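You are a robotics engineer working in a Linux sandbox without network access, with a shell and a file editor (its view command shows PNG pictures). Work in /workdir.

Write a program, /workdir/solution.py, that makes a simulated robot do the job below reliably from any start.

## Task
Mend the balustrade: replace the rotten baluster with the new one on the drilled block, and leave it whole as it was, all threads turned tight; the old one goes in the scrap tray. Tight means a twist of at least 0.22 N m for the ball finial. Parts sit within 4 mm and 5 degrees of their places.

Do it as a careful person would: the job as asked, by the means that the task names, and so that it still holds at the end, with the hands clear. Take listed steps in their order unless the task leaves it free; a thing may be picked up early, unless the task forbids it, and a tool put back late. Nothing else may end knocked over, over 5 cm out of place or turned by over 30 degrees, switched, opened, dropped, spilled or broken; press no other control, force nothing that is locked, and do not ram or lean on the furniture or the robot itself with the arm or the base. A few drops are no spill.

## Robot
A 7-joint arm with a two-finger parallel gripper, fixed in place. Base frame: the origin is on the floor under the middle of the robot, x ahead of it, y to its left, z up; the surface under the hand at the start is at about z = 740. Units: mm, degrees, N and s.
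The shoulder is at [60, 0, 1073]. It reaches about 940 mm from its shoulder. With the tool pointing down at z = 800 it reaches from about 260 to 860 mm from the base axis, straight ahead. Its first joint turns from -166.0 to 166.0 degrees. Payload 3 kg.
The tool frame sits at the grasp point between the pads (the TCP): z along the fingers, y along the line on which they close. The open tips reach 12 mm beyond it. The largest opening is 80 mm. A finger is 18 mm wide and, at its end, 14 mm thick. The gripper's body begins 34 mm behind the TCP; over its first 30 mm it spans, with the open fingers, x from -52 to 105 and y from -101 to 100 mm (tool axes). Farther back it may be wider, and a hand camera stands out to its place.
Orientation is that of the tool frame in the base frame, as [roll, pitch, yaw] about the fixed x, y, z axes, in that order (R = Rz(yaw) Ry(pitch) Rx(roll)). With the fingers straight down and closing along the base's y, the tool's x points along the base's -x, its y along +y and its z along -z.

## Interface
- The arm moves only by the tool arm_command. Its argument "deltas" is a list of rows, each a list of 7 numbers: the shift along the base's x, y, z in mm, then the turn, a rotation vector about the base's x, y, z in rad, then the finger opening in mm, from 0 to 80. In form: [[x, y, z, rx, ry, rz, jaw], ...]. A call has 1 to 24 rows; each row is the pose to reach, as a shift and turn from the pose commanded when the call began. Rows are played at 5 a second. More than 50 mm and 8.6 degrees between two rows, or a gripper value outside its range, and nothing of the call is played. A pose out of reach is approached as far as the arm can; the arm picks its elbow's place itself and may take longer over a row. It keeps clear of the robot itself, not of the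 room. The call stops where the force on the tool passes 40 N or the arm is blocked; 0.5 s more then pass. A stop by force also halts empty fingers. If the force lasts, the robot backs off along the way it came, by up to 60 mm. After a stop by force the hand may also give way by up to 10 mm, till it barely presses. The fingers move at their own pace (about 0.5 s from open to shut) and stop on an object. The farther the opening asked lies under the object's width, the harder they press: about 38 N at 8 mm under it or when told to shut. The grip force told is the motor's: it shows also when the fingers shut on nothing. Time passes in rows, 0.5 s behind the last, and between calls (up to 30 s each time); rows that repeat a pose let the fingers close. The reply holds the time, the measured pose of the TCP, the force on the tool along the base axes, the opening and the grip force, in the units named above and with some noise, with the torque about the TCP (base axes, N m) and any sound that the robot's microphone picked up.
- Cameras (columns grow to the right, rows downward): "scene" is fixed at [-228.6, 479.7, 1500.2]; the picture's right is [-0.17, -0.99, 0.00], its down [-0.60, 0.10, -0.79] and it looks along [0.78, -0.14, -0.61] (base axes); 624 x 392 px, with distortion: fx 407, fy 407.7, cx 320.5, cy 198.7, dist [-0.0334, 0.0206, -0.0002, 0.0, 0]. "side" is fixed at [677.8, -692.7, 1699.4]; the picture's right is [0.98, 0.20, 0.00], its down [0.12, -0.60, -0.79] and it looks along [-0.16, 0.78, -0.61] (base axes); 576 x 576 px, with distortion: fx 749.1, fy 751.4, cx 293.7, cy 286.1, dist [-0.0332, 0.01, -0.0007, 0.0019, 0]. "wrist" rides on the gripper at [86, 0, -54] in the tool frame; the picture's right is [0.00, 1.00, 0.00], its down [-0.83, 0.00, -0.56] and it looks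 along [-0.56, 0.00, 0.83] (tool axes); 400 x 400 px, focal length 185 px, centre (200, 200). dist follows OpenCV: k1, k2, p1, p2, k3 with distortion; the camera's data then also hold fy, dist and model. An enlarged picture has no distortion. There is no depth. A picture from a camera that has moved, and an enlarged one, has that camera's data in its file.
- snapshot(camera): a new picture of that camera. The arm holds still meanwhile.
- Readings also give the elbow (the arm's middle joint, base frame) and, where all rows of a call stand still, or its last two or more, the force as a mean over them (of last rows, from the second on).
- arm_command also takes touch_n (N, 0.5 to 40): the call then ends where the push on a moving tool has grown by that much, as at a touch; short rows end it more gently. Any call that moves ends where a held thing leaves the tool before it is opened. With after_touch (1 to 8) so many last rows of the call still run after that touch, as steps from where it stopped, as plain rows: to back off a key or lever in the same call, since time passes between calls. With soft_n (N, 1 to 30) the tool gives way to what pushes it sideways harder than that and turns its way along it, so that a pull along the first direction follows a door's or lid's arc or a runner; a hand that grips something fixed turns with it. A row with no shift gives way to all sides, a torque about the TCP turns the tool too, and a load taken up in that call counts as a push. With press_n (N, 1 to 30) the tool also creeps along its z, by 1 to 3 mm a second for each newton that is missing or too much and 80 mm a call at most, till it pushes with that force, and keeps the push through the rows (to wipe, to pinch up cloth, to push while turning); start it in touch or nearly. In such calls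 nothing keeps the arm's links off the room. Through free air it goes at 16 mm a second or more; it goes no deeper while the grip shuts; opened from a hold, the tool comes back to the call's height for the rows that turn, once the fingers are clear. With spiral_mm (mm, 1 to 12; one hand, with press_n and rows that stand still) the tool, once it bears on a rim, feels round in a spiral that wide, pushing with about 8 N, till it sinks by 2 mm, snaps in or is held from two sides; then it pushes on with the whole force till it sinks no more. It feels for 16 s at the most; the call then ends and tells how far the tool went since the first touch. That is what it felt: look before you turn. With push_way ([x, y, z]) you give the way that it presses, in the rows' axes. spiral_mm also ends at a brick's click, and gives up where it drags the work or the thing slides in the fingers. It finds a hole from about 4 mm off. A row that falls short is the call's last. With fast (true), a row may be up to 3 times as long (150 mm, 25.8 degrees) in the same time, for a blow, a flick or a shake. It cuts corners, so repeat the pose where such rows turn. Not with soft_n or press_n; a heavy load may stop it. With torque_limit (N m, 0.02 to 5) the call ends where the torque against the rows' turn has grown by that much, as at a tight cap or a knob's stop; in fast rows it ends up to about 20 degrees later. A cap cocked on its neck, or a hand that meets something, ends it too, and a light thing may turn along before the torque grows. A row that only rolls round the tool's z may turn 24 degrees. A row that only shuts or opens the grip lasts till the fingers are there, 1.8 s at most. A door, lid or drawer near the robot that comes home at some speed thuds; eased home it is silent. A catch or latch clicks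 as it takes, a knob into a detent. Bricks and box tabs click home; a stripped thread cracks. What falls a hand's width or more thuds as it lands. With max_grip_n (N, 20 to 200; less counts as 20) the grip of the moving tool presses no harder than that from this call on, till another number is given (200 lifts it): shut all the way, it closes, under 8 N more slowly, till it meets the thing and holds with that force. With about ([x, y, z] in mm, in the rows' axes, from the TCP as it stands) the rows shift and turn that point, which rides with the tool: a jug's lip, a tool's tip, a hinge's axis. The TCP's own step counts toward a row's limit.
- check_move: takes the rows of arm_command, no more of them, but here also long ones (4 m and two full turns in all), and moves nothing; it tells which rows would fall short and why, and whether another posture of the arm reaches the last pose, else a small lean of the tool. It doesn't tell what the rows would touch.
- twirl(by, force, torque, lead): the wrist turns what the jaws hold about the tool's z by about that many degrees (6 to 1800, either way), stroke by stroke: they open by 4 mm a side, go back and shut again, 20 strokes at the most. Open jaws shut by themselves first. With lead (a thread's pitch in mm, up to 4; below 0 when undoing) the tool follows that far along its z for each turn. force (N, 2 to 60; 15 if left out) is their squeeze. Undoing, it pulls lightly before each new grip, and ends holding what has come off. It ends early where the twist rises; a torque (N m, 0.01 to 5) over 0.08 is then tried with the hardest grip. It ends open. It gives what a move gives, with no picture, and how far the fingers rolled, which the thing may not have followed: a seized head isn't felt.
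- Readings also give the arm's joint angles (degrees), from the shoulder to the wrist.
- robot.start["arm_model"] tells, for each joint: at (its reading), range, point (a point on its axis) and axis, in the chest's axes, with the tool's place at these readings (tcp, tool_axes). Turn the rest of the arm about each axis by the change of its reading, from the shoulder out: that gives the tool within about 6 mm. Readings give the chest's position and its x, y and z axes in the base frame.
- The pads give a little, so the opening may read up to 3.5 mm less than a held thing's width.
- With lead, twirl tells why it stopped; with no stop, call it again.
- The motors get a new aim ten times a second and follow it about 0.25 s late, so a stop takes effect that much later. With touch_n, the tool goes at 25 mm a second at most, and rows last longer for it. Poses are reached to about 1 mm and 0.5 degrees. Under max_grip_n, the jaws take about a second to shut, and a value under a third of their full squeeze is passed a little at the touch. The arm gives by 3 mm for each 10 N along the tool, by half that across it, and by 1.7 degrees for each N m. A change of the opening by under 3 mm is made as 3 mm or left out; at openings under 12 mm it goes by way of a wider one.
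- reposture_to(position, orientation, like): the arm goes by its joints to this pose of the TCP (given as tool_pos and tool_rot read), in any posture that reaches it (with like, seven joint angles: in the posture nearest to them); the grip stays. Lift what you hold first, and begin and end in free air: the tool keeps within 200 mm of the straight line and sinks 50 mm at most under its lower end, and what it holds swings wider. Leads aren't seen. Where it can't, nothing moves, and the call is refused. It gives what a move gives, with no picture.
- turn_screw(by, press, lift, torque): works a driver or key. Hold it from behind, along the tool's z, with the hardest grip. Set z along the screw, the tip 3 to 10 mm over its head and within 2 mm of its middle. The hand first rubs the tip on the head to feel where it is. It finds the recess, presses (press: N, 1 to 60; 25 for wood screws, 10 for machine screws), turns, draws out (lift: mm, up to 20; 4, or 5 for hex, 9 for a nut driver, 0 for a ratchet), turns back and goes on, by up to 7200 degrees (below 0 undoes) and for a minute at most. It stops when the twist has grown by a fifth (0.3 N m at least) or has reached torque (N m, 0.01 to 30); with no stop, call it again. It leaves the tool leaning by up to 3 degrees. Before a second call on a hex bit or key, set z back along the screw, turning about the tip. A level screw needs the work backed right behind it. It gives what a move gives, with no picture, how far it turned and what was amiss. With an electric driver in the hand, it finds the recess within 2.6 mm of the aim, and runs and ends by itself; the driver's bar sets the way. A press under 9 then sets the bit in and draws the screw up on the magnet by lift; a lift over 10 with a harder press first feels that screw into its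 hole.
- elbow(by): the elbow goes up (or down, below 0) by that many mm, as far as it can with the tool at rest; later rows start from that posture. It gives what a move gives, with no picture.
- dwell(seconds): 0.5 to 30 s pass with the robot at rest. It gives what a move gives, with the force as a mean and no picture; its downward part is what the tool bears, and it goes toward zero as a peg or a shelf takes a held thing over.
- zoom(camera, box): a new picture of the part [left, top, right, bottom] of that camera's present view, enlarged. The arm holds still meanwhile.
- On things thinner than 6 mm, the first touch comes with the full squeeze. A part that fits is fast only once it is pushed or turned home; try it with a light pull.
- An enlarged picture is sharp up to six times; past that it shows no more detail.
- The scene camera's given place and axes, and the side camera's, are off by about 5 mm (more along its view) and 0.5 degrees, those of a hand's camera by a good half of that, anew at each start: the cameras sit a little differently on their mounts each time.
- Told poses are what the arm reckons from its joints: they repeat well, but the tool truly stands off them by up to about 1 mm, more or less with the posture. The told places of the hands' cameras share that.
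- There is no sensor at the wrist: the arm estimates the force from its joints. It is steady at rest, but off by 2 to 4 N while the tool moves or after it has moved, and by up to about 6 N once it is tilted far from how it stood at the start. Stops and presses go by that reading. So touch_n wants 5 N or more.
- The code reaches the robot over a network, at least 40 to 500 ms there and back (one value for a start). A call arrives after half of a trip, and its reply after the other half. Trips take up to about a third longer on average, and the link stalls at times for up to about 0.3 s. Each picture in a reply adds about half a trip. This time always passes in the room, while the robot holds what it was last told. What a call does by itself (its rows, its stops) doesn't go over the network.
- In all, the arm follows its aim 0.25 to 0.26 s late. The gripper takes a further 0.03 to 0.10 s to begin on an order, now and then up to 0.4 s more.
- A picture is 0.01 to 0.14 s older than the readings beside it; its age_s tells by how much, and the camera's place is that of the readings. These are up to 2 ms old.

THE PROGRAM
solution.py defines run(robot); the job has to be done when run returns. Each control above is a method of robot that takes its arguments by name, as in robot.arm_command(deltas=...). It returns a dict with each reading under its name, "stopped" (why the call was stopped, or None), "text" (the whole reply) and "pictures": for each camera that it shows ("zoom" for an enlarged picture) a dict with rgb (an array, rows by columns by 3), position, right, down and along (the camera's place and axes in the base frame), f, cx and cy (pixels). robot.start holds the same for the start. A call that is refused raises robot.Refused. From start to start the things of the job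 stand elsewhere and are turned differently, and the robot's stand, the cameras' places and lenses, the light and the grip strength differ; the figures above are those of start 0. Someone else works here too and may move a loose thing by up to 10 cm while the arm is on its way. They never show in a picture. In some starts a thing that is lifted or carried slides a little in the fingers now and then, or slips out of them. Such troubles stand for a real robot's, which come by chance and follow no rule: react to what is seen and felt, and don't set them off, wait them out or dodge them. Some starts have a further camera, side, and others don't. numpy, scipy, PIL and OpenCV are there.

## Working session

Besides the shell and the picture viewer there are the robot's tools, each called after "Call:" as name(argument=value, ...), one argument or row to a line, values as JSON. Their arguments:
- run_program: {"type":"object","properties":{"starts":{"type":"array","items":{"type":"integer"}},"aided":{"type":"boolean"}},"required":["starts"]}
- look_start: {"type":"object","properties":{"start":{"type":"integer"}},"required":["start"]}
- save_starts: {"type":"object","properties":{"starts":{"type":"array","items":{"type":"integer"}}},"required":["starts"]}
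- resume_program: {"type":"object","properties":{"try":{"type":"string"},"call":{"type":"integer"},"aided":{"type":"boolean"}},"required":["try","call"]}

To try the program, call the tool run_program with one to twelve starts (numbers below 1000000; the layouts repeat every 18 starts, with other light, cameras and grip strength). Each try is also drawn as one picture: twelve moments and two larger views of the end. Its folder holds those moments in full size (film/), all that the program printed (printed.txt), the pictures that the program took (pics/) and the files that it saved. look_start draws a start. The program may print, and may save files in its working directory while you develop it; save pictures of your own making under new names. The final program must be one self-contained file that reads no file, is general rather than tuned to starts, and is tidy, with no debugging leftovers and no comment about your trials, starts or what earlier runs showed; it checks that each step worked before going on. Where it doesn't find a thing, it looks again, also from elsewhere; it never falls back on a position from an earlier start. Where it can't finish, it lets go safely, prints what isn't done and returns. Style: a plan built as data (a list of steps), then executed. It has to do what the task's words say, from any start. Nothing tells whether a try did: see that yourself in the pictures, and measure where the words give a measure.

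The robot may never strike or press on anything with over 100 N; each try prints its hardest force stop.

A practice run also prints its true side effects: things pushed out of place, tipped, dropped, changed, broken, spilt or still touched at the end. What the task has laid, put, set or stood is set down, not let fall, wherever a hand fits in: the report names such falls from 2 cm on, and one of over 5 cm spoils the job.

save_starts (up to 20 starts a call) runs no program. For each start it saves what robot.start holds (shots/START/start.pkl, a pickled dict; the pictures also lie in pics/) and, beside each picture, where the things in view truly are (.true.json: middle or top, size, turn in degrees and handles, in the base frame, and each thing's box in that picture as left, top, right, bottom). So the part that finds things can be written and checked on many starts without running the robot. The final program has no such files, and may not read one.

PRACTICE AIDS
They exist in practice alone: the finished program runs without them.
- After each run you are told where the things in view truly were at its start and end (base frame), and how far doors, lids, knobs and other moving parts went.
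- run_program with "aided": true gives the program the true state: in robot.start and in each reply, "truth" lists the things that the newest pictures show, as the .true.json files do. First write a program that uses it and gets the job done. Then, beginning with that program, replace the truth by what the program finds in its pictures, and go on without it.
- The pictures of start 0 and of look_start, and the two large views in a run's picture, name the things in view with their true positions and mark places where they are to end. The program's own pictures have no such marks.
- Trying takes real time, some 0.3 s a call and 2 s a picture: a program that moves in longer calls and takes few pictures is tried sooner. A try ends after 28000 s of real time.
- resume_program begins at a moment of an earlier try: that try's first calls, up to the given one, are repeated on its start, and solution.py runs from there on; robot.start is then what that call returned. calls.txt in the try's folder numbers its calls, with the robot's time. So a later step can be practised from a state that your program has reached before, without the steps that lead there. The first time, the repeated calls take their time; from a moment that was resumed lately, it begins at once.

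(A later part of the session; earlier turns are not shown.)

Call:
run_program(
  starts=[12,13,14,15,16,17],
  aided=true,
)

```text
start 12: the program ran to its end; ended at 822 s after 408 calls; force stops 0; side effects: none; picture: runs/024_start12/film.png
truly, at the start (base frame, mm): balustrade sill middle [516.0, 411.0, 846.0], turned -75.0 degrees; baluster middle [495.0, 490.0, 841.0], turned -75.0 degrees; baluster middle [721.0, 227.0, 829.0], turned -67.0 degrees; baluster middle [523.0, 385.0, 841.0], turned -75.0 degrees; baluster middle [537.0, 333.0, 841.0], turned -75.0 degrees; drilled rail middle [516.0, 411.0, 913.0], turned -75.0 degrees; handrail middle [516.0, 411.0, 931.0], turned -75.0 degrees; ball finial middle [481.0, 542.0, 965.0], turned -75.0 degrees; ball finial middle [551.0, 281.0, 965.0], turned -75.0 degrees; rotten baluster middle [509.0, 437.0, 841.0], turned -75.0 degrees; scrap tray top [289.0, 571.0, 744.0], turned -45.0 degrees
truly, at the end (base frame, mm): balustrade sill middle [516.0, 414.0, 846.0], turned -76.0 degrees; baluster middle [497.0, 493.0, 841.0], turned -76.0 degrees; baluster middle [510.0, 440.0, 841.0], turned -133.0 degrees; baluster middle [523.0, 388.0, 841.0], turned -76.0 degrees; baluster middle [536.0, 336.0, 841.0], turned -76.0 degrees; drilled rail middle [516.0, 414.0, 913.0], turned -76.0 degrees; handrail middle [517.0, 414.0, 931.0], turned -76.0 degrees; ball finial middle [484.0, 545.0, 965.0], turned -2.0 degrees; ball finial middle [446.0, 447.0, 756.0], turned -178.0 degrees; rotten baluster middle [282.0, 568.0, 757.0], turned -44.0 degrees; scrap tray top [289.0, 572.0, 744.0], turned -45.0 degrees
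unscrew the first finial: the first finial slipped out
screw the first finial tight: the fingers did not get round the first finial
screw the first finial tight: the fingers did not get round the first finial
screw the first finial tight: the fingers did not get round the first finial
Not done: screw the first finial tight; check the balustrade; stand clear

start 13: the program ran to its end; ended at 1037 s after 591 calls; force stops 0; side effects: none; picture: runs/024_start13/film.png
truly, at the start (base frame, mm): balustrade sill middle [814.0, 149.0, 846.0], turned -118.0 degrees; baluster middle [852.0, 221.0, 841.0], turned -118.0 degrees; baluster middle [596.0, 176.0, 829.0], turned -55.0 degrees; baluster middle [801.0, 126.0, 841.0], turned -118.0 degrees; baluster middle [775.0, 78.0, 841.0], turned -118.0 degrees; drilled rail middle [814.0, 149.0, 913.0], turned -118.0 degrees; handrail middle [814.0, 149.0, 931.0], turned -118.0 degrees; ball finial middle [877.0, 268.0, 965.0], turned -118.0 degrees; ball finial middle [750.0, 30.0, 965.0], turned -118.0 degrees; rotten baluster middle [826.0, 173.0, 841.0], turned -118.0 degrees; scrap tray top [450.0, 303.0, 744.0], turned 127.0 degrees
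truly, at the end (base frame, mm): balustrade sill middle [814.0, 155.0, 846.0], turned -118.0 degrees; baluster middle [852.0, 227.0, 841.0], turned -118.0 degrees; baluster middle [827.0, 179.0, 841.0], turned -160.0 degrees; baluster middle [802.0, 131.0, 841.0], turned -118.0 degrees; baluster middle [777.0, 84.0, 841.0], turned -118.0 degrees; drilled rail middle [814.0, 155.0, 913.0], turned -118.0 degrees; handrail middle [814.0, 156.0, 931.0], turned -118.0 degrees; ball finial middle [877.0, 275.0, 965.0], turned 88.0 degrees; ball finial middle [752.0, 36.0, 965.0], turned 139.0 degrees; rotten baluster middle [454.0, 310.0, 757.0], turned -52.0 degrees; scrap tray top [450.0, 302.0, 744.0], turned 127.0 degrees
The balustrade is mended.

start 14: the program ran to its end; ended at 464 s after 211 calls; force stops 0; side effects: none; picture: runs/024_start14/film.png
truly, at the start (base frame, mm): balustrade sill middle [536.0, 243.0, 846.0], turned 4.0 degrees; baluster middle [456.0, 237.0, 841.0], turned 4.0 degrees; baluster middle [675.0, -28.0, 829.0], turned -70.0 degrees; baluster middle [563.0, 245.0, 841.0], turned 4.0 degrees; baluster middle [617.0, 249.0, 841.0], turned 4.0 degrees; drilled rail middle [536.0, 243.0, 913.0], turned 4.0 degrees; handrail middle [536.0, 243.0, 931.0], turned 4.0 degrees; ball finial middle [402.0, 233.0, 965.0], turned 4.0 degrees; ball finial middle [671.0, 253.0, 965.0], turned 4.0 degrees; rotten baluster middle [509.0, 241.0, 841.0], turned 4.0 degrees; drilled block middle [675.0, -28.0, 752.0], turned -70.0 degrees
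truly, at the end (base frame, mm): balustrade sill middle [535.0, 242.0, 846.0], turned 4.0 degrees; baluster middle [454.0, 236.0, 841.0], turned 4.0 degrees; baluster middle [675.0, -28.0, 829.0], turned -70.0 degrees; baluster middle [562.0, 245.0, 841.0], turned 5.0 degrees; baluster middle [616.0, 249.0, 841.0], turned 5.0 degrees; drilled rail middle [240.0, 592.0, 747.0], turned 43.0 degrees; handrail middle [800.0, 91.0, 751.0], turned 177.0 degrees; ball finial middle [540.0, 51.0, 763.0], turned 51.0 degrees; ball finial middle [160.0, 410.0, 763.0], turned 80.0 degrees; rotten baluster middle [853.0, -151.0, 753.0], turned 112.0 degrees
lay the rotten baluster in the tray: the arm was stopped (the pose was not reached)
lay the rotten baluster in the tray: the arm was stopped (the pose was not reached)
lay the rotten baluster in the tray: the arm was stopped (the pose was not reached)
let go: the rotten baluster slipped out
Not done: lay the rotten baluster in the tray; put the new baluster in; put the drilled rail back; put the handrail back; screw the second finial tight; screw the first finial tight; check the balustrade; stand clear

start 15: the program ran to its end; ended at 742 s after 384 calls; force stops 0; side effects: none; picture: runs/024_start15/film.png
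truly, at the start (base frame, mm): balustrade sill middle [220.0, -451.0, 846.0], turned -85.0 degrees; baluster middle [213.0, -371.0, 841.0], turned -85.0 degrees; baluster middle [109.0, -619.0, 829.0], turned -143.0 degrees; baluster middle [223.0, -478.0, 841.0], turned -85.0 degrees; baluster middle [227.0, -532.0, 841.0], turned -85.0 degrees; drilled rail middle [220.0, -451.0, 913.0], turned -85.0 degrees; handrail middle [220.0, -451.0, 931.0], turned -85.0 degrees; ball finial middle [209.0, -317.0, 965.0], turned -85.0 degrees; ball finial middle [232.0, -586.0, 965.0], turned -85.0 degrees; rotten baluster middle [218.0, -425.0, 841.0], turned -85.0 degrees; scrap tray top [395.0, -253.0, 744.0], turned -135.0 degrees
truly, at the end (base frame, mm): balustrade sill middle [218.0, -454.0, 846.0], turned -85.0 degrees; baluster middle [212.0, -373.0, 841.0], turned -85.0 degrees; baluster middle [216.0, -427.0, 841.0], turned -168.0 degrees; baluster middle [221.0, -481.0, 841.0], turned -85.0 degrees; baluster middle [225.0, -534.0, 841.0], turned -85.0 degrees; drilled rail middle [219.0, -454.0, 913.0], turned -85.0 degrees; handrail middle [218.0, -455.0, 931.0], turned -85.0 degrees; ball finial middle [207.0, -319.0, 965.0], turned -21.0 degrees; ball finial middle [229.0, -589.0, 965.0], turned 24.0 degrees; rotten baluster middle [399.0, -256.0, 757.0], turned 46.0 degrees; scrap tray top [395.0, -253.0, 744.0], turned -135.0 degrees
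The balustrade is mended.

start 16: the program ran to its end; ended at 759 s after 382 calls; force stops 0; side effects: none; picture: runs/024_start16/film.png
truly, at the start (base frame, mm): balustrade sill middle [587.0, 379.0, 846.0], turned -105.0 degrees; baluster middle [608.0, 458.0, 841.0], turned -105.0 degrees; baluster middle [751.0, 48.0, 829.0], turned -62.0 degrees; baluster middle [580.0, 353.0, 841.0], turned -105.0 degrees; baluster middle [566.0, 301.0, 841.0], turned -105.0 degrees; drilled rail middle [587.0, 379.0, 913.0], turned -105.0 degrees; handrail middle [587.0, 379.0, 931.0], turned -105.0 degrees; ball finial middle [622.0, 510.0, 965.0], turned -105.0 degrees; ball finial middle [552.0, 249.0, 965.0], turned -105.0 degrees; rotten baluster middle [594.0, 405.0, 841.0], turned -105.0 degrees; scrap tray top [395.0, 536.0, 744.0], turned -45.0 degrees
truly, at the end (base frame, mm): balustrade sill middle [588.0, 378.0, 846.0], turned -106.0 degrees; baluster middle [610.0, 457.0, 841.0], turned -106.0 degrees; baluster middle [596.0, 405.0, 841.0], turned -19.0 degrees; baluster middle [581.0, 353.0, 841.0], turned -106.0 degrees; baluster middle [566.0, 301.0, 841.0], turned -106.0 degrees; drilled rail middle [589.0, 379.0, 913.0], turned -106.0 degrees; handrail middle [588.0, 378.0, 931.0], turned -106.0 degrees; ball finial middle [625.0, 508.0, 965.0], turned -31.0 degrees; ball finial middle [552.0, 248.0, 965.0], turned -1.0 degrees; rotten baluster middle [390.0, 534.0, 757.0], turned 137.0 degrees; scrap tray top [395.0, 536.0, 744.0], turned -45.0 degrees
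The balustrade is mended.

start 17: the program ran to its end; ended at 755 s after 385 calls; force stops 0; side effects: none; picture: runs/024_start17/film.png
truly, at the start (base frame, mm): balustrade sill middle [491.0, 188.0, 846.0], turned -47.0 degrees; baluster middle [435.0, 248.0, 841.0], turned -47.0 degrees; baluster middle [747.0, 67.0, 829.0], turned -26.0 degrees; baluster middle [509.0, 169.0, 841.0], turned -47.0 degrees; baluster middle [546.0, 129.0, 841.0], turned -47.0 degrees; drilled rail middle [491.0, 188.0, 913.0], turned -47.0 degrees; handrail middle [491.0, 188.0, 931.0], turned -47.0 degrees; ball finial middle [398.0, 287.0, 965.0], turned -47.0 degrees; ball finial middle [583.0, 90.0, 965.0], turned -47.0 degrees; rotten baluster middle [472.0, 208.0, 841.0], turned -47.0 degrees; scrap tray top [289.0, 430.0, 744.0], turned -45.0 degrees
truly, at the end (base frame, mm): balustrade sill middle [496.0, 189.0, 846.0], turned -47.0 degrees; baluster middle [441.0, 248.0, 841.0], turned -47.0 degrees; baluster middle [478.0, 209.0, 841.0], turned 54.0 degrees; baluster middle [515.0, 169.0, 841.0], turned -47.0 degrees; baluster middle [551.0, 130.0, 841.0], turned -47.0 degrees; drilled rail middle [496.0, 189.0, 913.0], turned -47.0 degrees; handrail middle [496.0, 189.0, 931.0], turned -47.0 degrees; ball finial middle [404.0, 288.0, 965.0], turned 40.0 degrees; ball finial middle [588.0, 90.0, 965.0], turned 47.0 degrees; rotten baluster middle [285.0, 427.0, 757.0], turned -45.0 degrees; scrap tray top [289.0, 430.0, 744.0], turned -45.0 degrees
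The balustrade is mended.
```

```bash
cd /workdir && grep -v search runs/024_start12/log.txt | grep -B3 -A7 -m1 '!!' | cut -c1-200; grep -v search runs/024_start14/log.txt | sed -n '/== 7/,$p' | tail -n +9 | cut -c1-170 | head -34; grep 'tray' runs/024_start14/log.txt | grep fit | head -9 | cut -c1-150
```

```text
135.2 #59    move<comes_away<unscrew 1  [551.3 281.7 978.1] F [-0.4 -0.5 -0.1] Tz -0.12 w 33.2  
137.1 #60    pull<lift<unscrew 5 {'touch_n': 9} [551.2 282.8 993.9] F [ 0.2 -1.4 -0.9] Tz -0.23 w 33.2  
139.6 #61    travel<set_down<take_off_finial 24  [ 525.4  316.8 1053.6] F [-0.4 -0.5  0.2] Tz -0.13 w 24.5 stopped in row 6: the held thing left the tool; the commanded pose is now the measured one  h
139.6 #61 !! unscrew the first finial: the first finial slipped out
145.2 #62    travel<look_from_above<find_fallen 24  [ 433.  327. 1148.] F [ 0.1  0.  -0.2] Tz 0.09 w 24.5   heard: thud
146.5 #63    travel<look_from_above<find_fallen 3  [ 420.8  328.  1159.3] F [ 0.4 -0.3  0.3] Tz -0.06 w 24.5  
150.1 #65    travel<look_from_above<find_fallen 12  [ 515.5  212.7 1160.4] F [-0.7  0.1  0.5] Tz -0.03 w 24.5  
150.1 #66 fit30 confirm<find_fallen v14 sill 8 0.76 [517.6 413.8 739.6] yaw 105.1 tilt 0.0 d [ 0.9  1.3 -0.3] true [517.0, 412.0, 846.0] -75.0 0
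150.1 #66 fit31 find_fallen<recover v14 first finial 1 0.19 [551.7 284.6 977.6] yaw 105.1 tilt 0.0 d [-0.9  1.3  0. ] true [482.0, 542.0, 965.0] -75.0 0
150.1 #66 fit33 find_fallen<recover v14 first finial 1 0.66 [446.3 441.  772.8] yaw -0.0 tilt 1.1 d [-0.6 -1.   4.3] true [444.0, 447.0, 756.0] 178.0 86
150.1 #66 fit41 find_fallen<recover v14 first finial 1 0.87 [441.5 454.  757.2] yaw -164.8 tilt 85.0 d [ 0.  -0.1  0.5] true [444.0, 447.0, 756.0] 178.0 86
355.7 #159    shut_on<take<scrap 1 {'max_grip_n': 200} [506.9 240.1 890.3] F [ 0.1 -0.4  2.8] Tz 0.22 w 24.4  
358.0 #160    pull<lift<take 7 {'touch_n': 9} [506.9 240.2 917. ] F [ 1.2  0.2 -1.7] Tz -0.12 w 24.4  
363.0 #161    travel<look_from_above<lay_in_tray 17  [ 266.8  368.6 1179.7] F [0.6 0.7 0.4] Tz 0.0 w 24.4  
363.0 #162 fit47 confirm<locate v27 tray 1 0.66 [324.5 468.9 738.6] yaw 135.2 tilt 0.0 d [ 2.9  4.8 -1.5] true [324.0, 465.0, 755.0] -45.0 0
363.0 #163 fit48 check_hold<lay_in_tray v28 rotten baluster 1 0.95 [ 263.8  362.2 1129.5] yaw -3.4 tilt 8.1 d [ 0.7 -0.4  0.1] true [264.0, 363.0, 1131.0] -3.0 8
366.6 #164    travel<lay_in_tray<scrap 21  [ 283.5  395.  1112.2] F [-0.3  0.6  1.9] Tz 0.04 w 24.4  
366.6 #164 !! lay the rotten baluster in the tray: the arm was stopped (the pose was not reached)
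372.3 #165    travel<set_down<recover 24  [ 758.7 -147.  1154.5] F [0.  0.9 0.7] Tz 0.09 w 24.4  
375.7 #166    travel<set_down<recover 14  [ 779.4 -189.9  923.7] F [-0.3 -0.3  0.8] Tz 0.21 w 24.4  
375.7 #167 fit49 check_hold<set_down v29 rotten baluster 1 0.96 [ 778.5 -189.6  873. ] yaw 42.0 tilt 0.4 d [-1.2  0.4 -0.1] true [779.0, -189.0, 875.0] 42.0 0
377.6 #168    move<set_down<recover 1  [ 781.2 -190.6  918.5] F [-0.4  1.   3.1] Tz 0.05 w 24.4  
381.0 #169    set_down<recover<attempt 10 {'touch_n': 6} [ 780.5 -190.7  866.7] F [0.7 0.9 2.4] Tz 0.08 w 24.4  
382.1 #170    let_go<release<set_down 1  [ 780.5 -190.7  866.7] F [1.5 0.2 1. ] Tz 0.16 w 42.3  
383.5 #171    move<release<set_down 4  [ 780.9 -190.4  912.3] F [-0.5  0.7 -0.3] Tz -0.07 w 42.3  
384.6 #172    recover<attempt<<genexpr> 1  [ 780.9 -190.6  912. ] F [-0.6  0.8 -0.3] Tz -0.08 w 60.5  
386.1 #173    move<recover<attempt 4  [ 781.4 -190.6  956.3] F [ 1.1  0.  -0.7] Tz 0.04 w 60.5  
386.1 #173 == 7 lay the rotten baluster in the tray
387.3 #174    travel<reach_for<take 2  [ 779.3 -190.5  934.4] F [0.1 0.6 1.2] Tz 0.06 w 42.3  
387.3 #175 fit50 confirm<locate v30 rotten baluster 1 0.76 [ 780.4 -187.4  817.6] yaw 42.0 tilt 0.0 d [0.9 3.  0.1] true [781.0, -188.0, 818.0] 42.0 2
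388.7 #176    travel<reach_for<take 2  [ 779.7 -187.7  910.9] F [-0.5  0.1  1.2] Tz -0.04 w 42.3  
391.6 #177    reach_for<take<scrap 9 {'touch_n': 8} [ 779.8 -187.8  868.7] F [ 2.2 -0.5  3.6] Tz 0.01 w 42.3  
391.6 #178 fit51 confirm<reach_for v31 rotten baluster 1 0.92 [ 780.1 -187.4  816.7] yaw 42.0 tilt 0.6 d [-0.3 -0.  -0.9] true [781.0, -188.0, 818.0] 42.0 2
392.7 #179    move<reach_for<take 1  [ 779.9 -187.4  868. ] F [ 1.8 -0.5  3.9] Tz 0.2 w 42.3  
393.8 #180    shut_on<take<scrap 1 {'max_grip_n': 200} [ 780.7 -187.   868.4] F [0.7 0.1 2.8] Tz -0.01 w 24.2  
395.6 #181    pull<lift<take 5 {'touch_n': 9} [ 779.9 -187.   881.8] F [ 1.1  0.7 -1. ] Tz -0.2 w 24.2  
401.8 #182    travel<look_from_above<lay_in_tray 24  [ 471.2  315.5 1173. ] F [-0.1 -0.4 -0.4] Tz 0.12 w 24.2  
404.8 #183    travel<look_from_above<lay_in_tray 8  [ 269.9  373.3 1180. ] F [0.2 0.  0.2] Tz -0.02 w 24.2  
404.8 #184 fit52 confirm<locate v32 tray 1 0.86 [324.3 468.8 737. ] yaw 135.1 tilt 0.0 d [-0.2 -0.1 -1.5] true [324.0, 465.0, 755.0] -45.0 0
404.8 #185 fit53 check_hold<lay_in_tray v33 rotten baluster 1 0.95 [ 265.7  366.  1128.6] yaw 6.8 tilt 9.5 d [-0.2 -1.  -0.3] true [266.0, 367.0, 1130.0] 7.0 10
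408.3 #186    travel<lay_in_tray<scrap 21  [ 285.1  398.9 1110.2] F [-0.2 -1.2  3.5] Tz 0.15 w 24.2  
408.3 #186 !! lay the rotten baluster in the tray: the arm was stopped (the pose was not reached)
414.1 #187    travel<set_down<recover 24  [ 748.6  -70.1 1155.8] F [ 1.5 -0.2  1. ] Tz 0.05 w 24.2  
418.0 #188    travel<set_down<recover 16  [ 780.5 -189.8  924.5] F [-0.7  0.9  2. ] Tz 0.22 w 24.2  
418.0 #189 fit54 check_hold<set_down v34 rotten baluster 1 0.94 [ 779.7 -192.   872.1] yaw -128.4 tilt 0.3 d [-0.6 -2.1 -0.3] true [781.0, -191.0, 874.0] -128.0 0
 33.1 #16 fit17 search<seek v10 tray 1 0.80 [321.5 464.1 740. ] yaw 135.0 tilt 0.0 d [-3.5 -5.9 -0. ] 
 33.1 #16 fit18 search<seek v10 tray 1 0.47 [319.6 468.1 740. ] yaw 131.2 tilt 0.0 d [ 9.6 -6.9  0. ] 
 33.1 #16 fit19 search<seek v10 tray 1 0.82 [321.4 464.1 740. ] yaw 135.0 tilt 0.0 d [21.4 19.1  0. ] 
 33.1 #16 fit20 search<seek v10 tray 1 0.42 [319.8 464.4 740. ] yaw 143.1 tilt 0.0 d [-0.2  4.4  0. ] 
 33.1 #16 fit21 search<seek v10 tray 1 0.83 [321.5 464.1 740. ] yaw 135.0 tilt 0.0 d [ 21.5 -15.9  -0. ] 
 33.1 #16 fit22 search<seek v10 tray 1 0.28 [284.5 441.6 740. ] yaw 122.5 tilt 0.0 d [-0.5 -8.4  0. ] 
 33.1 #16 fit23 search<seek v10 tray 1 0.35 [270.5 412.  740. ] yaw 135.5 tilt 0.0 d [-9.5 -8.   0. ] 
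 33.1 #16 fit24 search<seek v10 tray 1 0.32 [319.6 459.1 740. ] yaw 121.6 tilt 0.0 d [9.6 9.1 0. ] 
363.0 #162 fit47 confirm<locate v27 tray 1 0.66 [324.5 468.9 738.6] yaw 135.2 tilt 0.0 d [ 2.9  4.8 -1.5] true [324.0, 465.0, 755.0] -45.0 0
```

View /workdir/runs/024_start14/film.png

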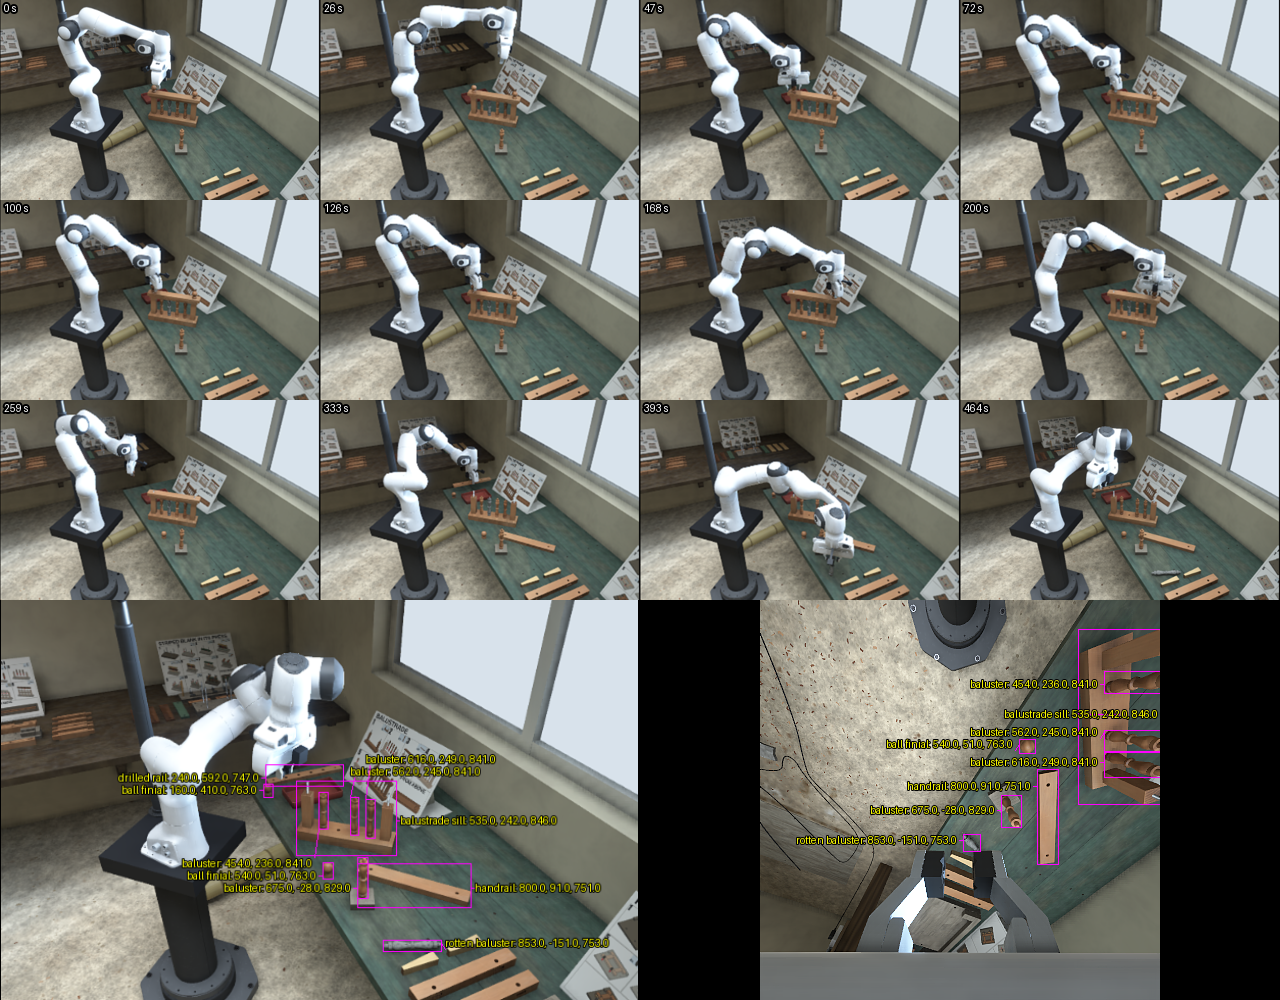

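```bash
cd /workdir && ls && ls src dev && wc -l src/*.py && cat src/10_geometry.py src/20_parts.py
```

```text
dev
pics
runs
shots
solution.py
src
start0
dev:
base.py
c1.py
col.py
col2.py
debug.py
drift.sh
e1.py
e2.py
e3.py
e4.py
e5.py
e6.py
e7.py
e8.py
f1.py
g1.py
g2.py
g2.txt
m.png
mk.sh
mont.py
p1.py
r1.py
r2.py
refit.py
replay.py
s1.py
s2.py
sc0.png
sc1.png
sc2.png
st.py
sum.sh
t1.py
top.py
util.py
vf.py
vm.py
wr.png
x1.py
x2.py
x3.py
x4.py
x_arc.py
x_held.py

src:
10_geometry.py
20_parts.py
30_vision.py
40_search.py
50_arm.py
60_job.py
70_skills.py
90_plan.py
  253 src/10_geometry.py
   79 src/20_parts.py
  207 src/30_vision.py
  121 src/40_search.py
  221 src/50_arm.py
  220 src/60_job.py
  366 src/70_skills.py
  138 src/90_plan.py
 1605 total
import functools
import math

import cv2
import numpy as np
from scipy import ndimage
from scipy.spatial import cKDTree
from scipy.spatial.transform import Rotation

# ---------------------------------------------------------------- geometry

UP = np.array([0.0, 0.0, 1.0])
TOOL_DOWN = np.diag([-1.0, 1.0, -1.0])
SHOULDER = np.array([60.0, 0.0, 1073.0])
BENCH_Z = 740.0


def vec(*xyz):
    return np.array(xyz, float)


def unit(v):
    return v / max(np.linalg.norm(v), 1e-9)


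def wrap(angle, middle=0.0, period=360.0):
    return (angle - middle + period / 2) % period - period / 2 + middle


def heading(angle):
    return vec(math.cos(math.radians(angle)), math.sin(math.radians(angle)), 0)


def bearing(v):
    return math.degrees(math.atan2(v[1], v[0]))


def azimuth(point):
    return bearing(point - SHOULDER)


def around_robot(side, radius, z=BENCH_Z):
    return SHOULDER * [1, 1, 0] + radius * heading(side) + z * UP


def turn(rotvec):
    return Rotation.from_rotvec(rotvec).as_matrix()


def yawed(angle):
    return turn(UP * math.radians(angle))


def swing(a, b):
    """The smallest rotation that takes direction a to direction b."""
    axis = np.cross(a, b)
    return turn(unit(axis) * math.atan2(np.linalg.norm(axis), a @ b))


def angle_between(a, b):
    return math.degrees(math.atan2(np.linalg.norm(np.cross(a, b)), a @ b))


class Box:
    """A block with rounded edges."""

    def __init__(self, low, high, rounding=0.5):
        self.low, self.high, self.rounding = vec(*low), vec(*high), rounding

    def edges(self, eye, spacing):
        middle, half = (self.low + self.high) / 2, (self.high - self.low) / 2
        core = half - self.rounding
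        eye, axes, found = eye - middle, np.eye(3), []
        for k in range(3):
            i, j = (k + 1) % 3, (k + 2) % 3
            count = max(2, int(2 * half[k] / spacing))
            run = np.outer(np.linspace(-1, 1, count) * max(core[k] - 2, 0), axes[k])
            for si in (-1, 1):
                for sj in (-1, 1):
                    facing = int(si * eye[i] > half[i]) + int(sj * eye[j] > half[j])
                    if facing == 0:
                        continue
                    corner = si * core[i] * axes[i] + sj * core[j] * axes[j]
                    out = unit(si * axes[i] + sj * axes[j])
                    if facing == 1:
                        normal = unit(np.cross(axes[k], eye - corner))
                        out = normal * np.sign(normal @ out)
                    weight = 1.0 if facing == 1 else 0.5 / max(1.0, self.rounding)
                    found.append(edge_rows(middle + corner + self.rounding * out + run, axes[k], weight))
        return found

    def blocks(self, points, eye):
        inset = 0.3 + 0.35 * self.rounding
        ray = eye - points
        ray[np.abs(ray) < 1e-9] = 1e-9
        a, b = (self.low + inset - points) / ray, (self.high - inset - points) / ray
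        enter, leave = np.minimum(a, b).max(1), np.maximum(a, b).min(1)
        return (leave > np.maximum(enter, 0)) & (enter < 1)

    def distance(self, points):
        """How far points lie outside the block; below zero inside it."""
        out = np.maximum(self.low - points, points - self.high)
        return np.linalg.norm(np.maximum(out, 0), axis=1) + np.minimum(out.max(1), 0)

    def fill(self, spacing):
        lines = [np.linspace(a, b, int((b - a) / spacing) + 2) for a, b in zip(self.low, self.high)]
        return np.stack(np.meshgrid(*lines), -1).reshape(-1, 3)


class Pan(Box):
    """A shallow open box; it hides nothing that lies in it."""

    def blocks(self, points, eye):
        return np.zeros(len(points), bool)


class Lathe:
    """A turned solid about an upright axis; the profile lists (radius, height) from the foot up."""

    def __init__(self, profile, x=0.0):
        self.profile, self.origin = np.array(profile, float), vec(x, 0, 0)

    def edges(self, eye, spacing):
        eye = eye - self.origin
        rho, towards = math.hypot(eye[0], eye[1]) + 1e-9, math.atan2(eye[1], eye[0])
        rings = np.vstack([[0, self.profile[0, 1]], self.profile, [0, self.profile[-1, 1]]])
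        steps = np.diff(rings, axis=0)
        lengths = np.linalg.norm(steps, axis=1)
        normals = np.c_[steps[:, 1], -steps[:, 0]] / lengths[:, None]
        found = []
        for (r, z), (dr, dz), (nr, nz), length in zip(rings, steps, normals, lengths):
            cosine = (r - nz * (eye[2] - z) / nr) / rho if nr > 1e-6 else 2
            if abs(cosine) < 1:
                count = max(1, round(length / spacing))
                s = (np.arange(count) + 0.5) / count
                for phi in (towards + math.acos(cosine), towards - math.acos(cosine)):
                    out = vec(math.cos(phi), math.sin(phi), 0)
                    points = np.outer(r + s * dr, out) + np.outer(z + s * dz, UP)
                    found.append(edge_rows(self.origin + points, unit(dr * out + dz * UP), 1.0))
        for (r, z), below, above in zip(rings[1:-1], normals, normals[1:]):
            if below[0] * above[1] - below[1] * above[0] <= 0:
                continue
            phi = np.linspace(0, 2 * math.pi, max(10, int(2 * math.pi * r / spacing)), endpoint=False)
            seen = sum((n[0] * (rho * np.cos(phi) - r) + n[1] * (eye[2] - z) > 0) * 1 for n in (below, above))
            weight = np.where(seen == 1, 1.0, np.where((seen == 2) & (below @ above < 0.4), 0.5, 0.0))
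            found.append(circle_rows(self.origin + z * UP, r, phi + towards, weight)[weight > 0])
        return found

    def blocks(self, points, eye):
        start, ray = points - self.origin, eye - points
        a = (ray[:, :2] ** 2).sum(1) + 1e-9
        b = (ray[:, :2] * start[:, :2]).sum(1)
        root = b * b - a * ((start[:, :2] ** 2).sum(1) - self.profile[:, 0].max() ** 2)
        hit = np.zeros(len(points), bool)
        near = np.flatnonzero(root > 0)
        ends = np.clip((-b[near, None] + np.sqrt(root[near, None]) * [-1, 1]) / a[near, None], 0, 1)
        s = ends[:, :1] + np.diff(ends) * np.linspace(0, 1, 24)
        path = start[near, None] + s[..., None] * ray[near, None]
        radius = np.interp(path[..., 2], self.profile[:, 1], self.profile[:, 0], left=0, right=0)
        inside = (path[..., 2] > self.profile[0, 1] + 0.2) & (path[..., 2] < self.profile[-1, 1] - 0.2)
        hit[near] = (inside & (np.hypot(path[..., 0], path[..., 1]) < radius - 0.3)).any(1)
        return hit

    def fill(self, spacing):
        heights = np.linspace(self.profile[0, 1], self.profile[-1, 1], int(np.ptp(self.profile[:, 1]) / spacing) + 2)
        radii = np.interp(heights, self.profile[:, 1], self.profile[:, 0])
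        ring = np.array([heading(a) for a in range(0, 360, 45)] + [vec(0, 0, 0)])
        return self.origin + np.concatenate([r * ring + z * UP for r, z in zip(radii, heights)])


class Bound(Lathe):
    """A rough hull of a thing whose outline is not used."""

    def edges(self, eye, spacing):
        return []


class Hole:
    """The mouth of a drilled hole in a face that looks up (side 1) or down (side -1)."""

    def __init__(self, x, z, radius, side=1):
        self.centre, self.radius, self.side = vec(x, 0, z), radius, side

    def edges(self, eye, spacing):
        if (eye[2] - self.centre[2]) * self.side <= 0:
            return []
        return [circle_rows(self.centre, self.radius, np.linspace(0, 2 * math.pi, 20, endpoint=False), 1.0)]

    def blocks(self, points, eye):
        return np.zeros(len(points), bool)

    def fill(self, spacing):
        return self.centre[None]


def edge_rows(points, tangents, weights):
    """Edge samples as rows of point, tangent and weight."""
    rows = np.empty((len(points), 7))
    rows[:, :3], rows[:, 3:6], rows[:, 6] = points, tangents, weights
    return rows


def circle_rows(centre, radius, phi, weights):
    c, s = np.cos(phi), np.sin(phi)
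    return edge_rows(centre + radius * np.c_[c, s, 0 * c], np.c_[-s, c, 0 * c], weights)


class Body:
    """A rigid thing: solids in its own frame, with that frame's origin and axes in the base frame."""

    def __init__(self, name, solids, origin=(0, 0, 0), axes=None, tint="wood"):
        self.name, self.solids, self.tint = name, solids, tint
        self.origin, self.axes = vec(*origin), np.eye(3) if axes is None else axes

    def at(self, origin, axes):
        return Body(self.name, self.solids, origin, axes, self.tint)

    def world(self, local):
        return self.origin + np.asarray(local, float) @ self.axes.T

    def local(self, world):
        return (world - self.origin) @ self.axes

    def pose(self):
        return self.origin.copy(), self.axes.copy()

    def put(self, origin, axes):
        self.origin, self.axes = origin.copy(), axes.copy()

    def yaw(self):
        return bearing(self.axes[:, 0])

    def tilt(self):
        return angle_between(self.axes[:, 2], UP)

    def edges(self, eye, spacing):
        eye = self.local(eye)
        rows = np.vstack([np.zeros((0, 7))] + [e for s in self.solids for e in s.edges(eye, spacing)])
        return edge_rows(self.world(rows[:, :3]), rows[:, 3:6] @ self.axes.T, rows[:, 6])

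    def blocks(self, points, eye):
        points, eye = self.local(points), self.local(eye)
        return np.any([s.blocks(points, eye) for s in self.solids], axis=0)

    def fill(self, spacing):
        return self.world(np.vstack([s.fill(spacing) for s in self.solids]))


def move_together(bodies, pivot, shift, rotation):
    for body in bodies:
        body.put(pivot + shift + rotation @ (body.origin - pivot), rotation @ body.axes)


# ---------------------------------------------------------------- the parts (mm)

STUD_X = (-135.0, 135.0)
SOCKET_X = (-81.0, -27.0, 27.0, 81.0)
SILL_TOP, POST_TOP, STUD_TOP = 36.0, 166.0, 211.0
SHOULDER_Z, TIP_Z = 65.0, 77.5          # a baluster's shoulders and tenon tips, from its middle
FINIAL_FOOT = 28.6                      # from the middle of the ball down to the finial's foot
THREAD_PITCH, THREAD_DEPTH = 1.25, 7.5
BLOCK_TOP, TRAY_FLOOR = 24.0, 4.0
HALF_TURN = np.arange(0, 180, 7.5)

HALF_BALUSTER = [(11.2, 1.2), (10.5, 2.6), (7, 6.4), (8.2, 16), (13, 41), (12.3, 47.4), (8.2, 53.2), (11.4, 56.2),
                 (11.4, SHOULDER_Z), (6.1, SHOULDER_Z + 0.01), (6.1, 71), (5.4, 73.5), (3.5, TIP_Z)]


class Kind:
    """A sort of part: its solids, and how it is gripped.

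    foot: from its origin down to where it stands; grip: from its origin up to the grip;
    width: between the pads; opening: of the fingers on their way to it; depth: of its seat.
    """

    def __init__(self, solids, tint="wood", foot=0.0, grip=0.0, width=0.0, opening=0.0, depth=0.0):
        self.solids, self.tint = solids, tint
        self.foot, self.grip, self.width, self.opening, self.depth = foot, grip, width, opening, depth
        self.round = isinstance(solids[0], Lathe)
        points = np.vstack([solid.fill(5) for solid in solids])
        self.hull = Box(points.min(0), points.max(0))


STUDS = {x: Lathe([(4, POST_TOP), (4, STUD_TOP - 2), (2.9, STUD_TOP)], x) for x in STUD_X}
SOCKETS = {x: Hole(x, SILL_TOP, 6.5) for x in SOCKET_X}
SILL = Kind([Box((-165, -42.5, 0), (165, 42.5, SILL_TOP)), *STUDS.values(), *SOCKETS.values()]
            + [Box((x - 17, -17, SILL_TOP), (x + 17, 17, POST_TOP)) for x in STUD_X])
BALUSTER = Kind([Lathe([(r, -z) for r, z in HALF_BALUSTER[::-1]] + HALF_BALUSTER)],
                foot=TIP_Z, grip=51, width=24.5, opening=42, depth=12.5)
DRILLED_RAIL = Kind([Box((-160, -19, -7), (160, 19, 7))]
                    + [Hole(x, 7, 5) for x in STUD_X] + [Hole(x, 7, 6.5) for x in SOCKET_X],
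                    foot=7, grip=8, width=38, opening=62, depth=45)
HANDRAIL = Kind([Box((-172.5, -25, -11), (172.5, 25, 11), 2.0)] + [Hole(x, 11, 5) for x in STUD_X],
                foot=11, grip=4, width=50, opening=74, depth=31)
FINIAL = Kind([Lathe([(15, -FINIAL_FOOT), (15, -23.8), (7.5, -17.1), (8.2, -14.8), (13.5, -10.2), (16.7, -3.1),
                      (17, 2.9), (13.7, 11.2), (8, 15.6), (2.3, 17.1)])],
              foot=FINIAL_FOOT, width=33.5, opening=52, depth=2)
BLOCK = Kind([Bound([(48, 0), (48, BLOCK_TOP)])], tint="grey")
TRAY = Kind([Pan((-59, -104, 0), (59, 104, 29), 1.5)], tint="red")


class Part(Body):
    """A thing of the job.

    base is the part that carries it and home its place on the sill; slack is how many degrees a finial is undone.
    """

    def __init__(self, name, kind, home=None):
        super().__init__(name, kind.solids, tint=kind.tint)
        self.kind, self.home, self.base, self.slack = kind, home, None, 0.0

    def set_on(self, base, place):
        self.base = base
        self.put(base.world(place), base.axes)

    def rests(self):
        """The ways in which the part can rest on a level top: its origin's height, its axes, and its turns."""
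        hull = self.kind.hull
        upright = [] if self.kind is BALUSTER else [(self.kind.foot, np.eye(3), [0.0] if self.kind.round else HALF_TURN)]
        roll = math.radians(86 if self.kind is FINIAL else 90)
        return upright + [(hull.high[1], turn([roll, 0, 0]), 2 * HALF_TURN if self.kind is FINIAL else HALF_TURN)]

    def grip_point(self):
        return self.world(self.kind.grip * UP)

    def guides(self):
        """The studs or the socket that the part goes onto."""
        if not self.kind.round:
            return list(STUDS.values())
        return [{**STUDS, **SOCKETS}[self.home[0]]]
```

```bash
cd /workdir && cat src/50_arm.py
```

```text
# ---------------------------------------------------------------- the arm

MAX_STRETCH = 706.0


class Trouble(Exception):
    """A step did not work out."""


class Pose:
    """A place of the tool. At zero angles the fingers point down; lean tips them along the yaw."""

    def __init__(self, position, yaw, lean=0.0, roll=0.0):
        self.position, self.yaw, self.lean, self.roll = vec(*position), yaw, lean, roll
        self.angles = vec(yaw, lean, roll)
        self.axes = Rotation.from_euler("ZYX", [yaw, -lean, roll], degrees=True).as_matrix() @ TOOL_DOWN

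    @staticmethod
    def of(position, axes, near_yaw=None):
        """The pose with these axes; of its yaws, the one within the wrist's range or nearest near_yaw."""
        yaw, pitch, roll = Rotation.from_matrix(axes @ TOOL_DOWN).as_euler("ZYX", degrees=True)
        return Pose(position, wrap(yaw, azimuth(position) + 45 if near_yaw is None else near_yaw), -pitch, roll)

    def shifted(self, shift):
        return Pose(self.position + shift, *self.angles)

    def backed(self, distance):
        return self.shifted(-distance * self.axes[:, 2])

    def line_to(self, goal, step, angle_step=8.0):
        shift, change = goal.position - self.position, goal.angles - self.angles
        count = max(1, math.ceil(np.linalg.norm(shift) / step), math.ceil(np.linalg.norm(change) / angle_step))
        return [Pose(self.position + t * shift, *(self.angles + t * change)) for t in np.arange(1, count + 1) / count]

    def wrist(self):
        """The middle of the wrist, and the way from the tool's axis to it."""
        along = self.axes[:, 2]
        behind = self.position - 207 * along
        inward = unit(np.cross(along, np.cross(SHOULDER - behind, along)))
        return behind + 88 * inward, inward

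    def stretch(self):
        return np.linalg.norm(self.wrist()[0] - SHOULDER)

    def forearm(self):
        """The forearm's direction, with the elbow up."""
        span = self.wrist()[0] - SHOULDER
        length = np.linalg.norm(span)
        dip = math.acos(np.clip((392.8 ** 2 + length ** 2 - 326.6 ** 2) / (2 * 392.8 * length), -1, 1)) + 0.21
        return turn(dip * unit(np.cross(UP, span))) @ span / length

    def strain(self):
        """0 where the arm takes this pose with ease; it grows near the limits of its joints."""
        stretch, forearm = self.stretch(), self.forearm()
        across = unit(np.cross(UP, self.wrist()[0] - SHOULDER))
        bend = math.degrees(math.asin(np.cross(forearm, self.axes[:, 2]) @ across)) if forearm[2] < -0.3 else 90
        twist = abs(self.yaw - azimuth(self.position) - 45)
        return (4 * max(0, stretch - MAX_STRETCH + 4) + max(0, 320 - stretch) + max(0, 10 - bend)
                + 4 * max(0, -15 - bend) + 4 * max(0, twist - 142))

    def within_reach(self):
        """This pose, drawn in or pushed out as far as the arm needs."""
        pose, outward = self, heading(azimuth(self.position))
        for _ in range(100):
            stretch = pose.stretch()
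            if 300 <= stretch <= MAX_STRETCH:
                break
            pose = pose.shifted(outward * (5 if stretch < 300 else -5))
        return pose


def finger_boxes(opening, sizes):
    return [Box((-x, min(side * (opening / 2 + y) for y in ys), z0), (x, max(side * (opening / 2 + y) for y in ys), z1))
            for side in (-1, 1) for x, ys, (z0, z1) in sizes]


def hand_in_view(position, axes, opening):
    """What of the gripper hides things from its own camera."""
    fingers = finger_boxes(opening, [(11, (-1.5, 16), (-14, 14)), (13, (3, 24), (-24, -5)), (14, (8, 34), (-40, -16))])
    return Body("hand", [Box((-40, -110, -110), (17, 110, -33))] + fingers, position, axes)


def arm_bodies(pose, opening):
    """Fingers, gripper with camera, wrist and forearm as blocks, to keep them clear of things."""
    (wrist, inward), forearm, along = pose.wrist(), pose.forearm(), pose.axes[:, 2]
    across = unit(np.cross(UP, forearm))
    fingers = finger_boxes(opening, [(9, (0, 14), (-18, 12)), (11, (0, 24), (-34, -18))])
    gripper = [Box((-52, -101, -110), (35, 101, -34)), Box((30, -30, -100), (108, 30, -34)),
               Box((-70, -70, -260), (70, 70, -110))]
    return [Body("fingers", fingers, pose.position, pose.axes), Body("gripper", gripper, pose.position, pose.axes),
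            Body("wrist", [Box((-130, -125, -60), (55, 125, 55))], wrist, np.c_[inward, np.cross(along, inward), along]),
            Body("forearm", [Box((-250, -125, -55), (0, 125, 55))], wrist,
                 np.c_[forearm, across, np.cross(forearm, across)])]


class Arm:
    """Moves the tool. aim is the commanded pose, tool the measured one.

    A held part goes with the tool; lost is a part that has slipped out and is still to be found.
    """

    def __init__(self, robot):
        self.robot, self.held, self.hold, self.lost = robot, None, None, None
        self.read(robot.start, azimuth(vec(*robot.start["tool_pos"])) - robot.start["joint angles"][6])
        self.aim, self.jaw = self.tool, min(self.opening, 80.0)

    def read(self, reply, near_yaw):
        axes = Rotation.from_euler("xyz", reply["tool_rot"], degrees=True).as_matrix()
        self.tool = Pose.of(vec(*reply["tool_pos"]), axes, near_yaw)
        self.force, self.twist, self.opening = vec(*reply["ft_force"]), reply["torque"][2], reply["gripper_width"]
        if self.held:
            self.held.put(*self.carried(self.tool))

    def rows(self, poses):
        return [[*map(float, pose.position - self.aim.position),
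                 *map(float, Rotation.from_matrix(pose.axes @ self.aim.axes.T).as_rotvec()), float(self.jaw)]
                for pose in poses]

    def play(self, poses, **options):
        """Go through the poses. Returns why the arm stopped short, or None."""
        for first in range(0, len(poses), 24):
            part = poses[first:first + 24]
            reply = self.robot.arm_command(deltas=self.rows(part), **options)
            self.read(reply, azimuth(vec(*reply["tool_pos"])) + 45)
            stopped = reply["stopped"]
            off = np.linalg.norm(self.tool.position - part[-1].position)
            if not stopped and (off > 4 + np.linalg.norm(self.force) / 3 or abs(self.tool.yaw - part[-1].yaw) > 4):
                stopped = "the pose was not reached"
            self.aim = self.tool if stopped else part[-1]
            if self.held and (self.opening < self.held.kind.width - 8.8 or "left the tool" in (stopped or "")):
                self.lost, self.held = self.held, None
                raise Trouble(f"the {self.lost.name} slipped out")
            if stopped:
                return stopped
        return None

    def follow(self, poses):
        stopped = self.play(poses)
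        if stopped:
            raise Trouble(f"the arm was stopped ({stopped})")

    def move(self, goal, step=20.0, angle_step=8.0):
        self.follow(self.aim.line_to(goal, step, angle_step))

    def feel(self, goal, force=7.0):
        """Move slowly to goal, the last bit slowest. Returns whether something is in the way."""
        for _ in range(4):
            poses, start = [self.aim] + self.aim.line_to(goal, 8.0, 4.0), self.tool.position
            if not self.play(poses[1:-1] + poses[-2].line_to(goal, 2.0), touch_n=force):
                return False
            if min(np.linalg.norm(self.tool.position - place) for place in (start, goal.position)) < 4:
                break
        return True

    def pull(self, distance):
        """Lift lightly. Returns whether the hand came up with no more than the weight of a part in it."""
        start, weight = self.aim, self.force[2]
        if not self.feel(start.shifted(distance * UP), 9) and self.force[2] > weight - 11:
            return True
        self.feel(start, 12)
        return False

    def set_jaw(self, opening, **options):
        if abs(opening - self.jaw) > 1 or options:
            self.jaw = opening
            self.play([self.aim], **options)

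    def take_hold(self, part):
        """From now on the part goes with the tool, as it lies to it now."""
        self.held = part
        self.hold = (part.origin - self.tool.position) @ self.tool.axes, self.tool.axes.T @ part.axes

    def let_go(self, opening):
        self.held = None
        self.set_jaw(opening)

    def carried(self, pose):
        """Where the held part is with the tool at pose."""
        return pose.position + pose.axes @ self.hold[0], pose.axes @ self.hold[1]

    def pose_for(self, origin, yaw):
        """The pose at about this yaw in which the held part stands upright at origin."""
        axes = Pose(origin, yaw, self.tool.lean).axes
        axes = swing(axes @ self.hold[1][:, 2], UP) @ axes
        return Pose.of(origin - axes @ self.hold[0], axes, yaw)


class Eyes:
    """Takes the pictures."""

    def __init__(self, robot, arm):
        self.robot, self.arm = robot, arm
        self.cameras = {name: Camera() for name in robot.start["pictures"]}
        self.first = [self.view(name, picture) for name, picture in robot.start["pictures"].items()]
        for view in self.first:
            view.camera.learn_bench([view])

    def view(self, name, picture):
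        tool = self.arm.tool
        hand = [hand_in_view(tool.position, tool.axes, self.arm.opening)] if name == "wrist" else []
        return View(picture, self.cameras[name], hand)

    def snapshot(self, name):
        return self.view(name, self.robot.snapshot(camera=name)["pictures"][name])

    def close_up(self, bodies):
        """The wrist camera's picture of the bodies, enlarged as far as they fit."""
        tool = self.arm.tool
        points = np.vstack([body.fill(30) for body in bodies]) - tool.position
        local = (points @ tool.axes - [86, 0, -54]) @ np.array([[0, 1, 0], [-0.83, 0, -0.56], [-0.56, 0, 0.83]]).T
        depth = np.maximum(local[:, 2:], 20)
        pixels, margin = 200 + 185 * local[:, :2] / depth, 185 * 20 / depth
        low, high = np.clip((pixels - margin).min(0), 0, 400), np.clip((pixels + margin).max(0), 0, 400)
        size = int(max(100, *(high - low)))
        if size > 320:
            return self.snapshot("wrist")
        left, top = (int(v) for v in np.clip((low + high - size) / 2, 0, 400 - size))
        reply = self.robot.zoom(camera="wrist", box=[left, top, left + size, top + size])
        return self.view("wrist", reply["pictures"]["zoom"])
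```

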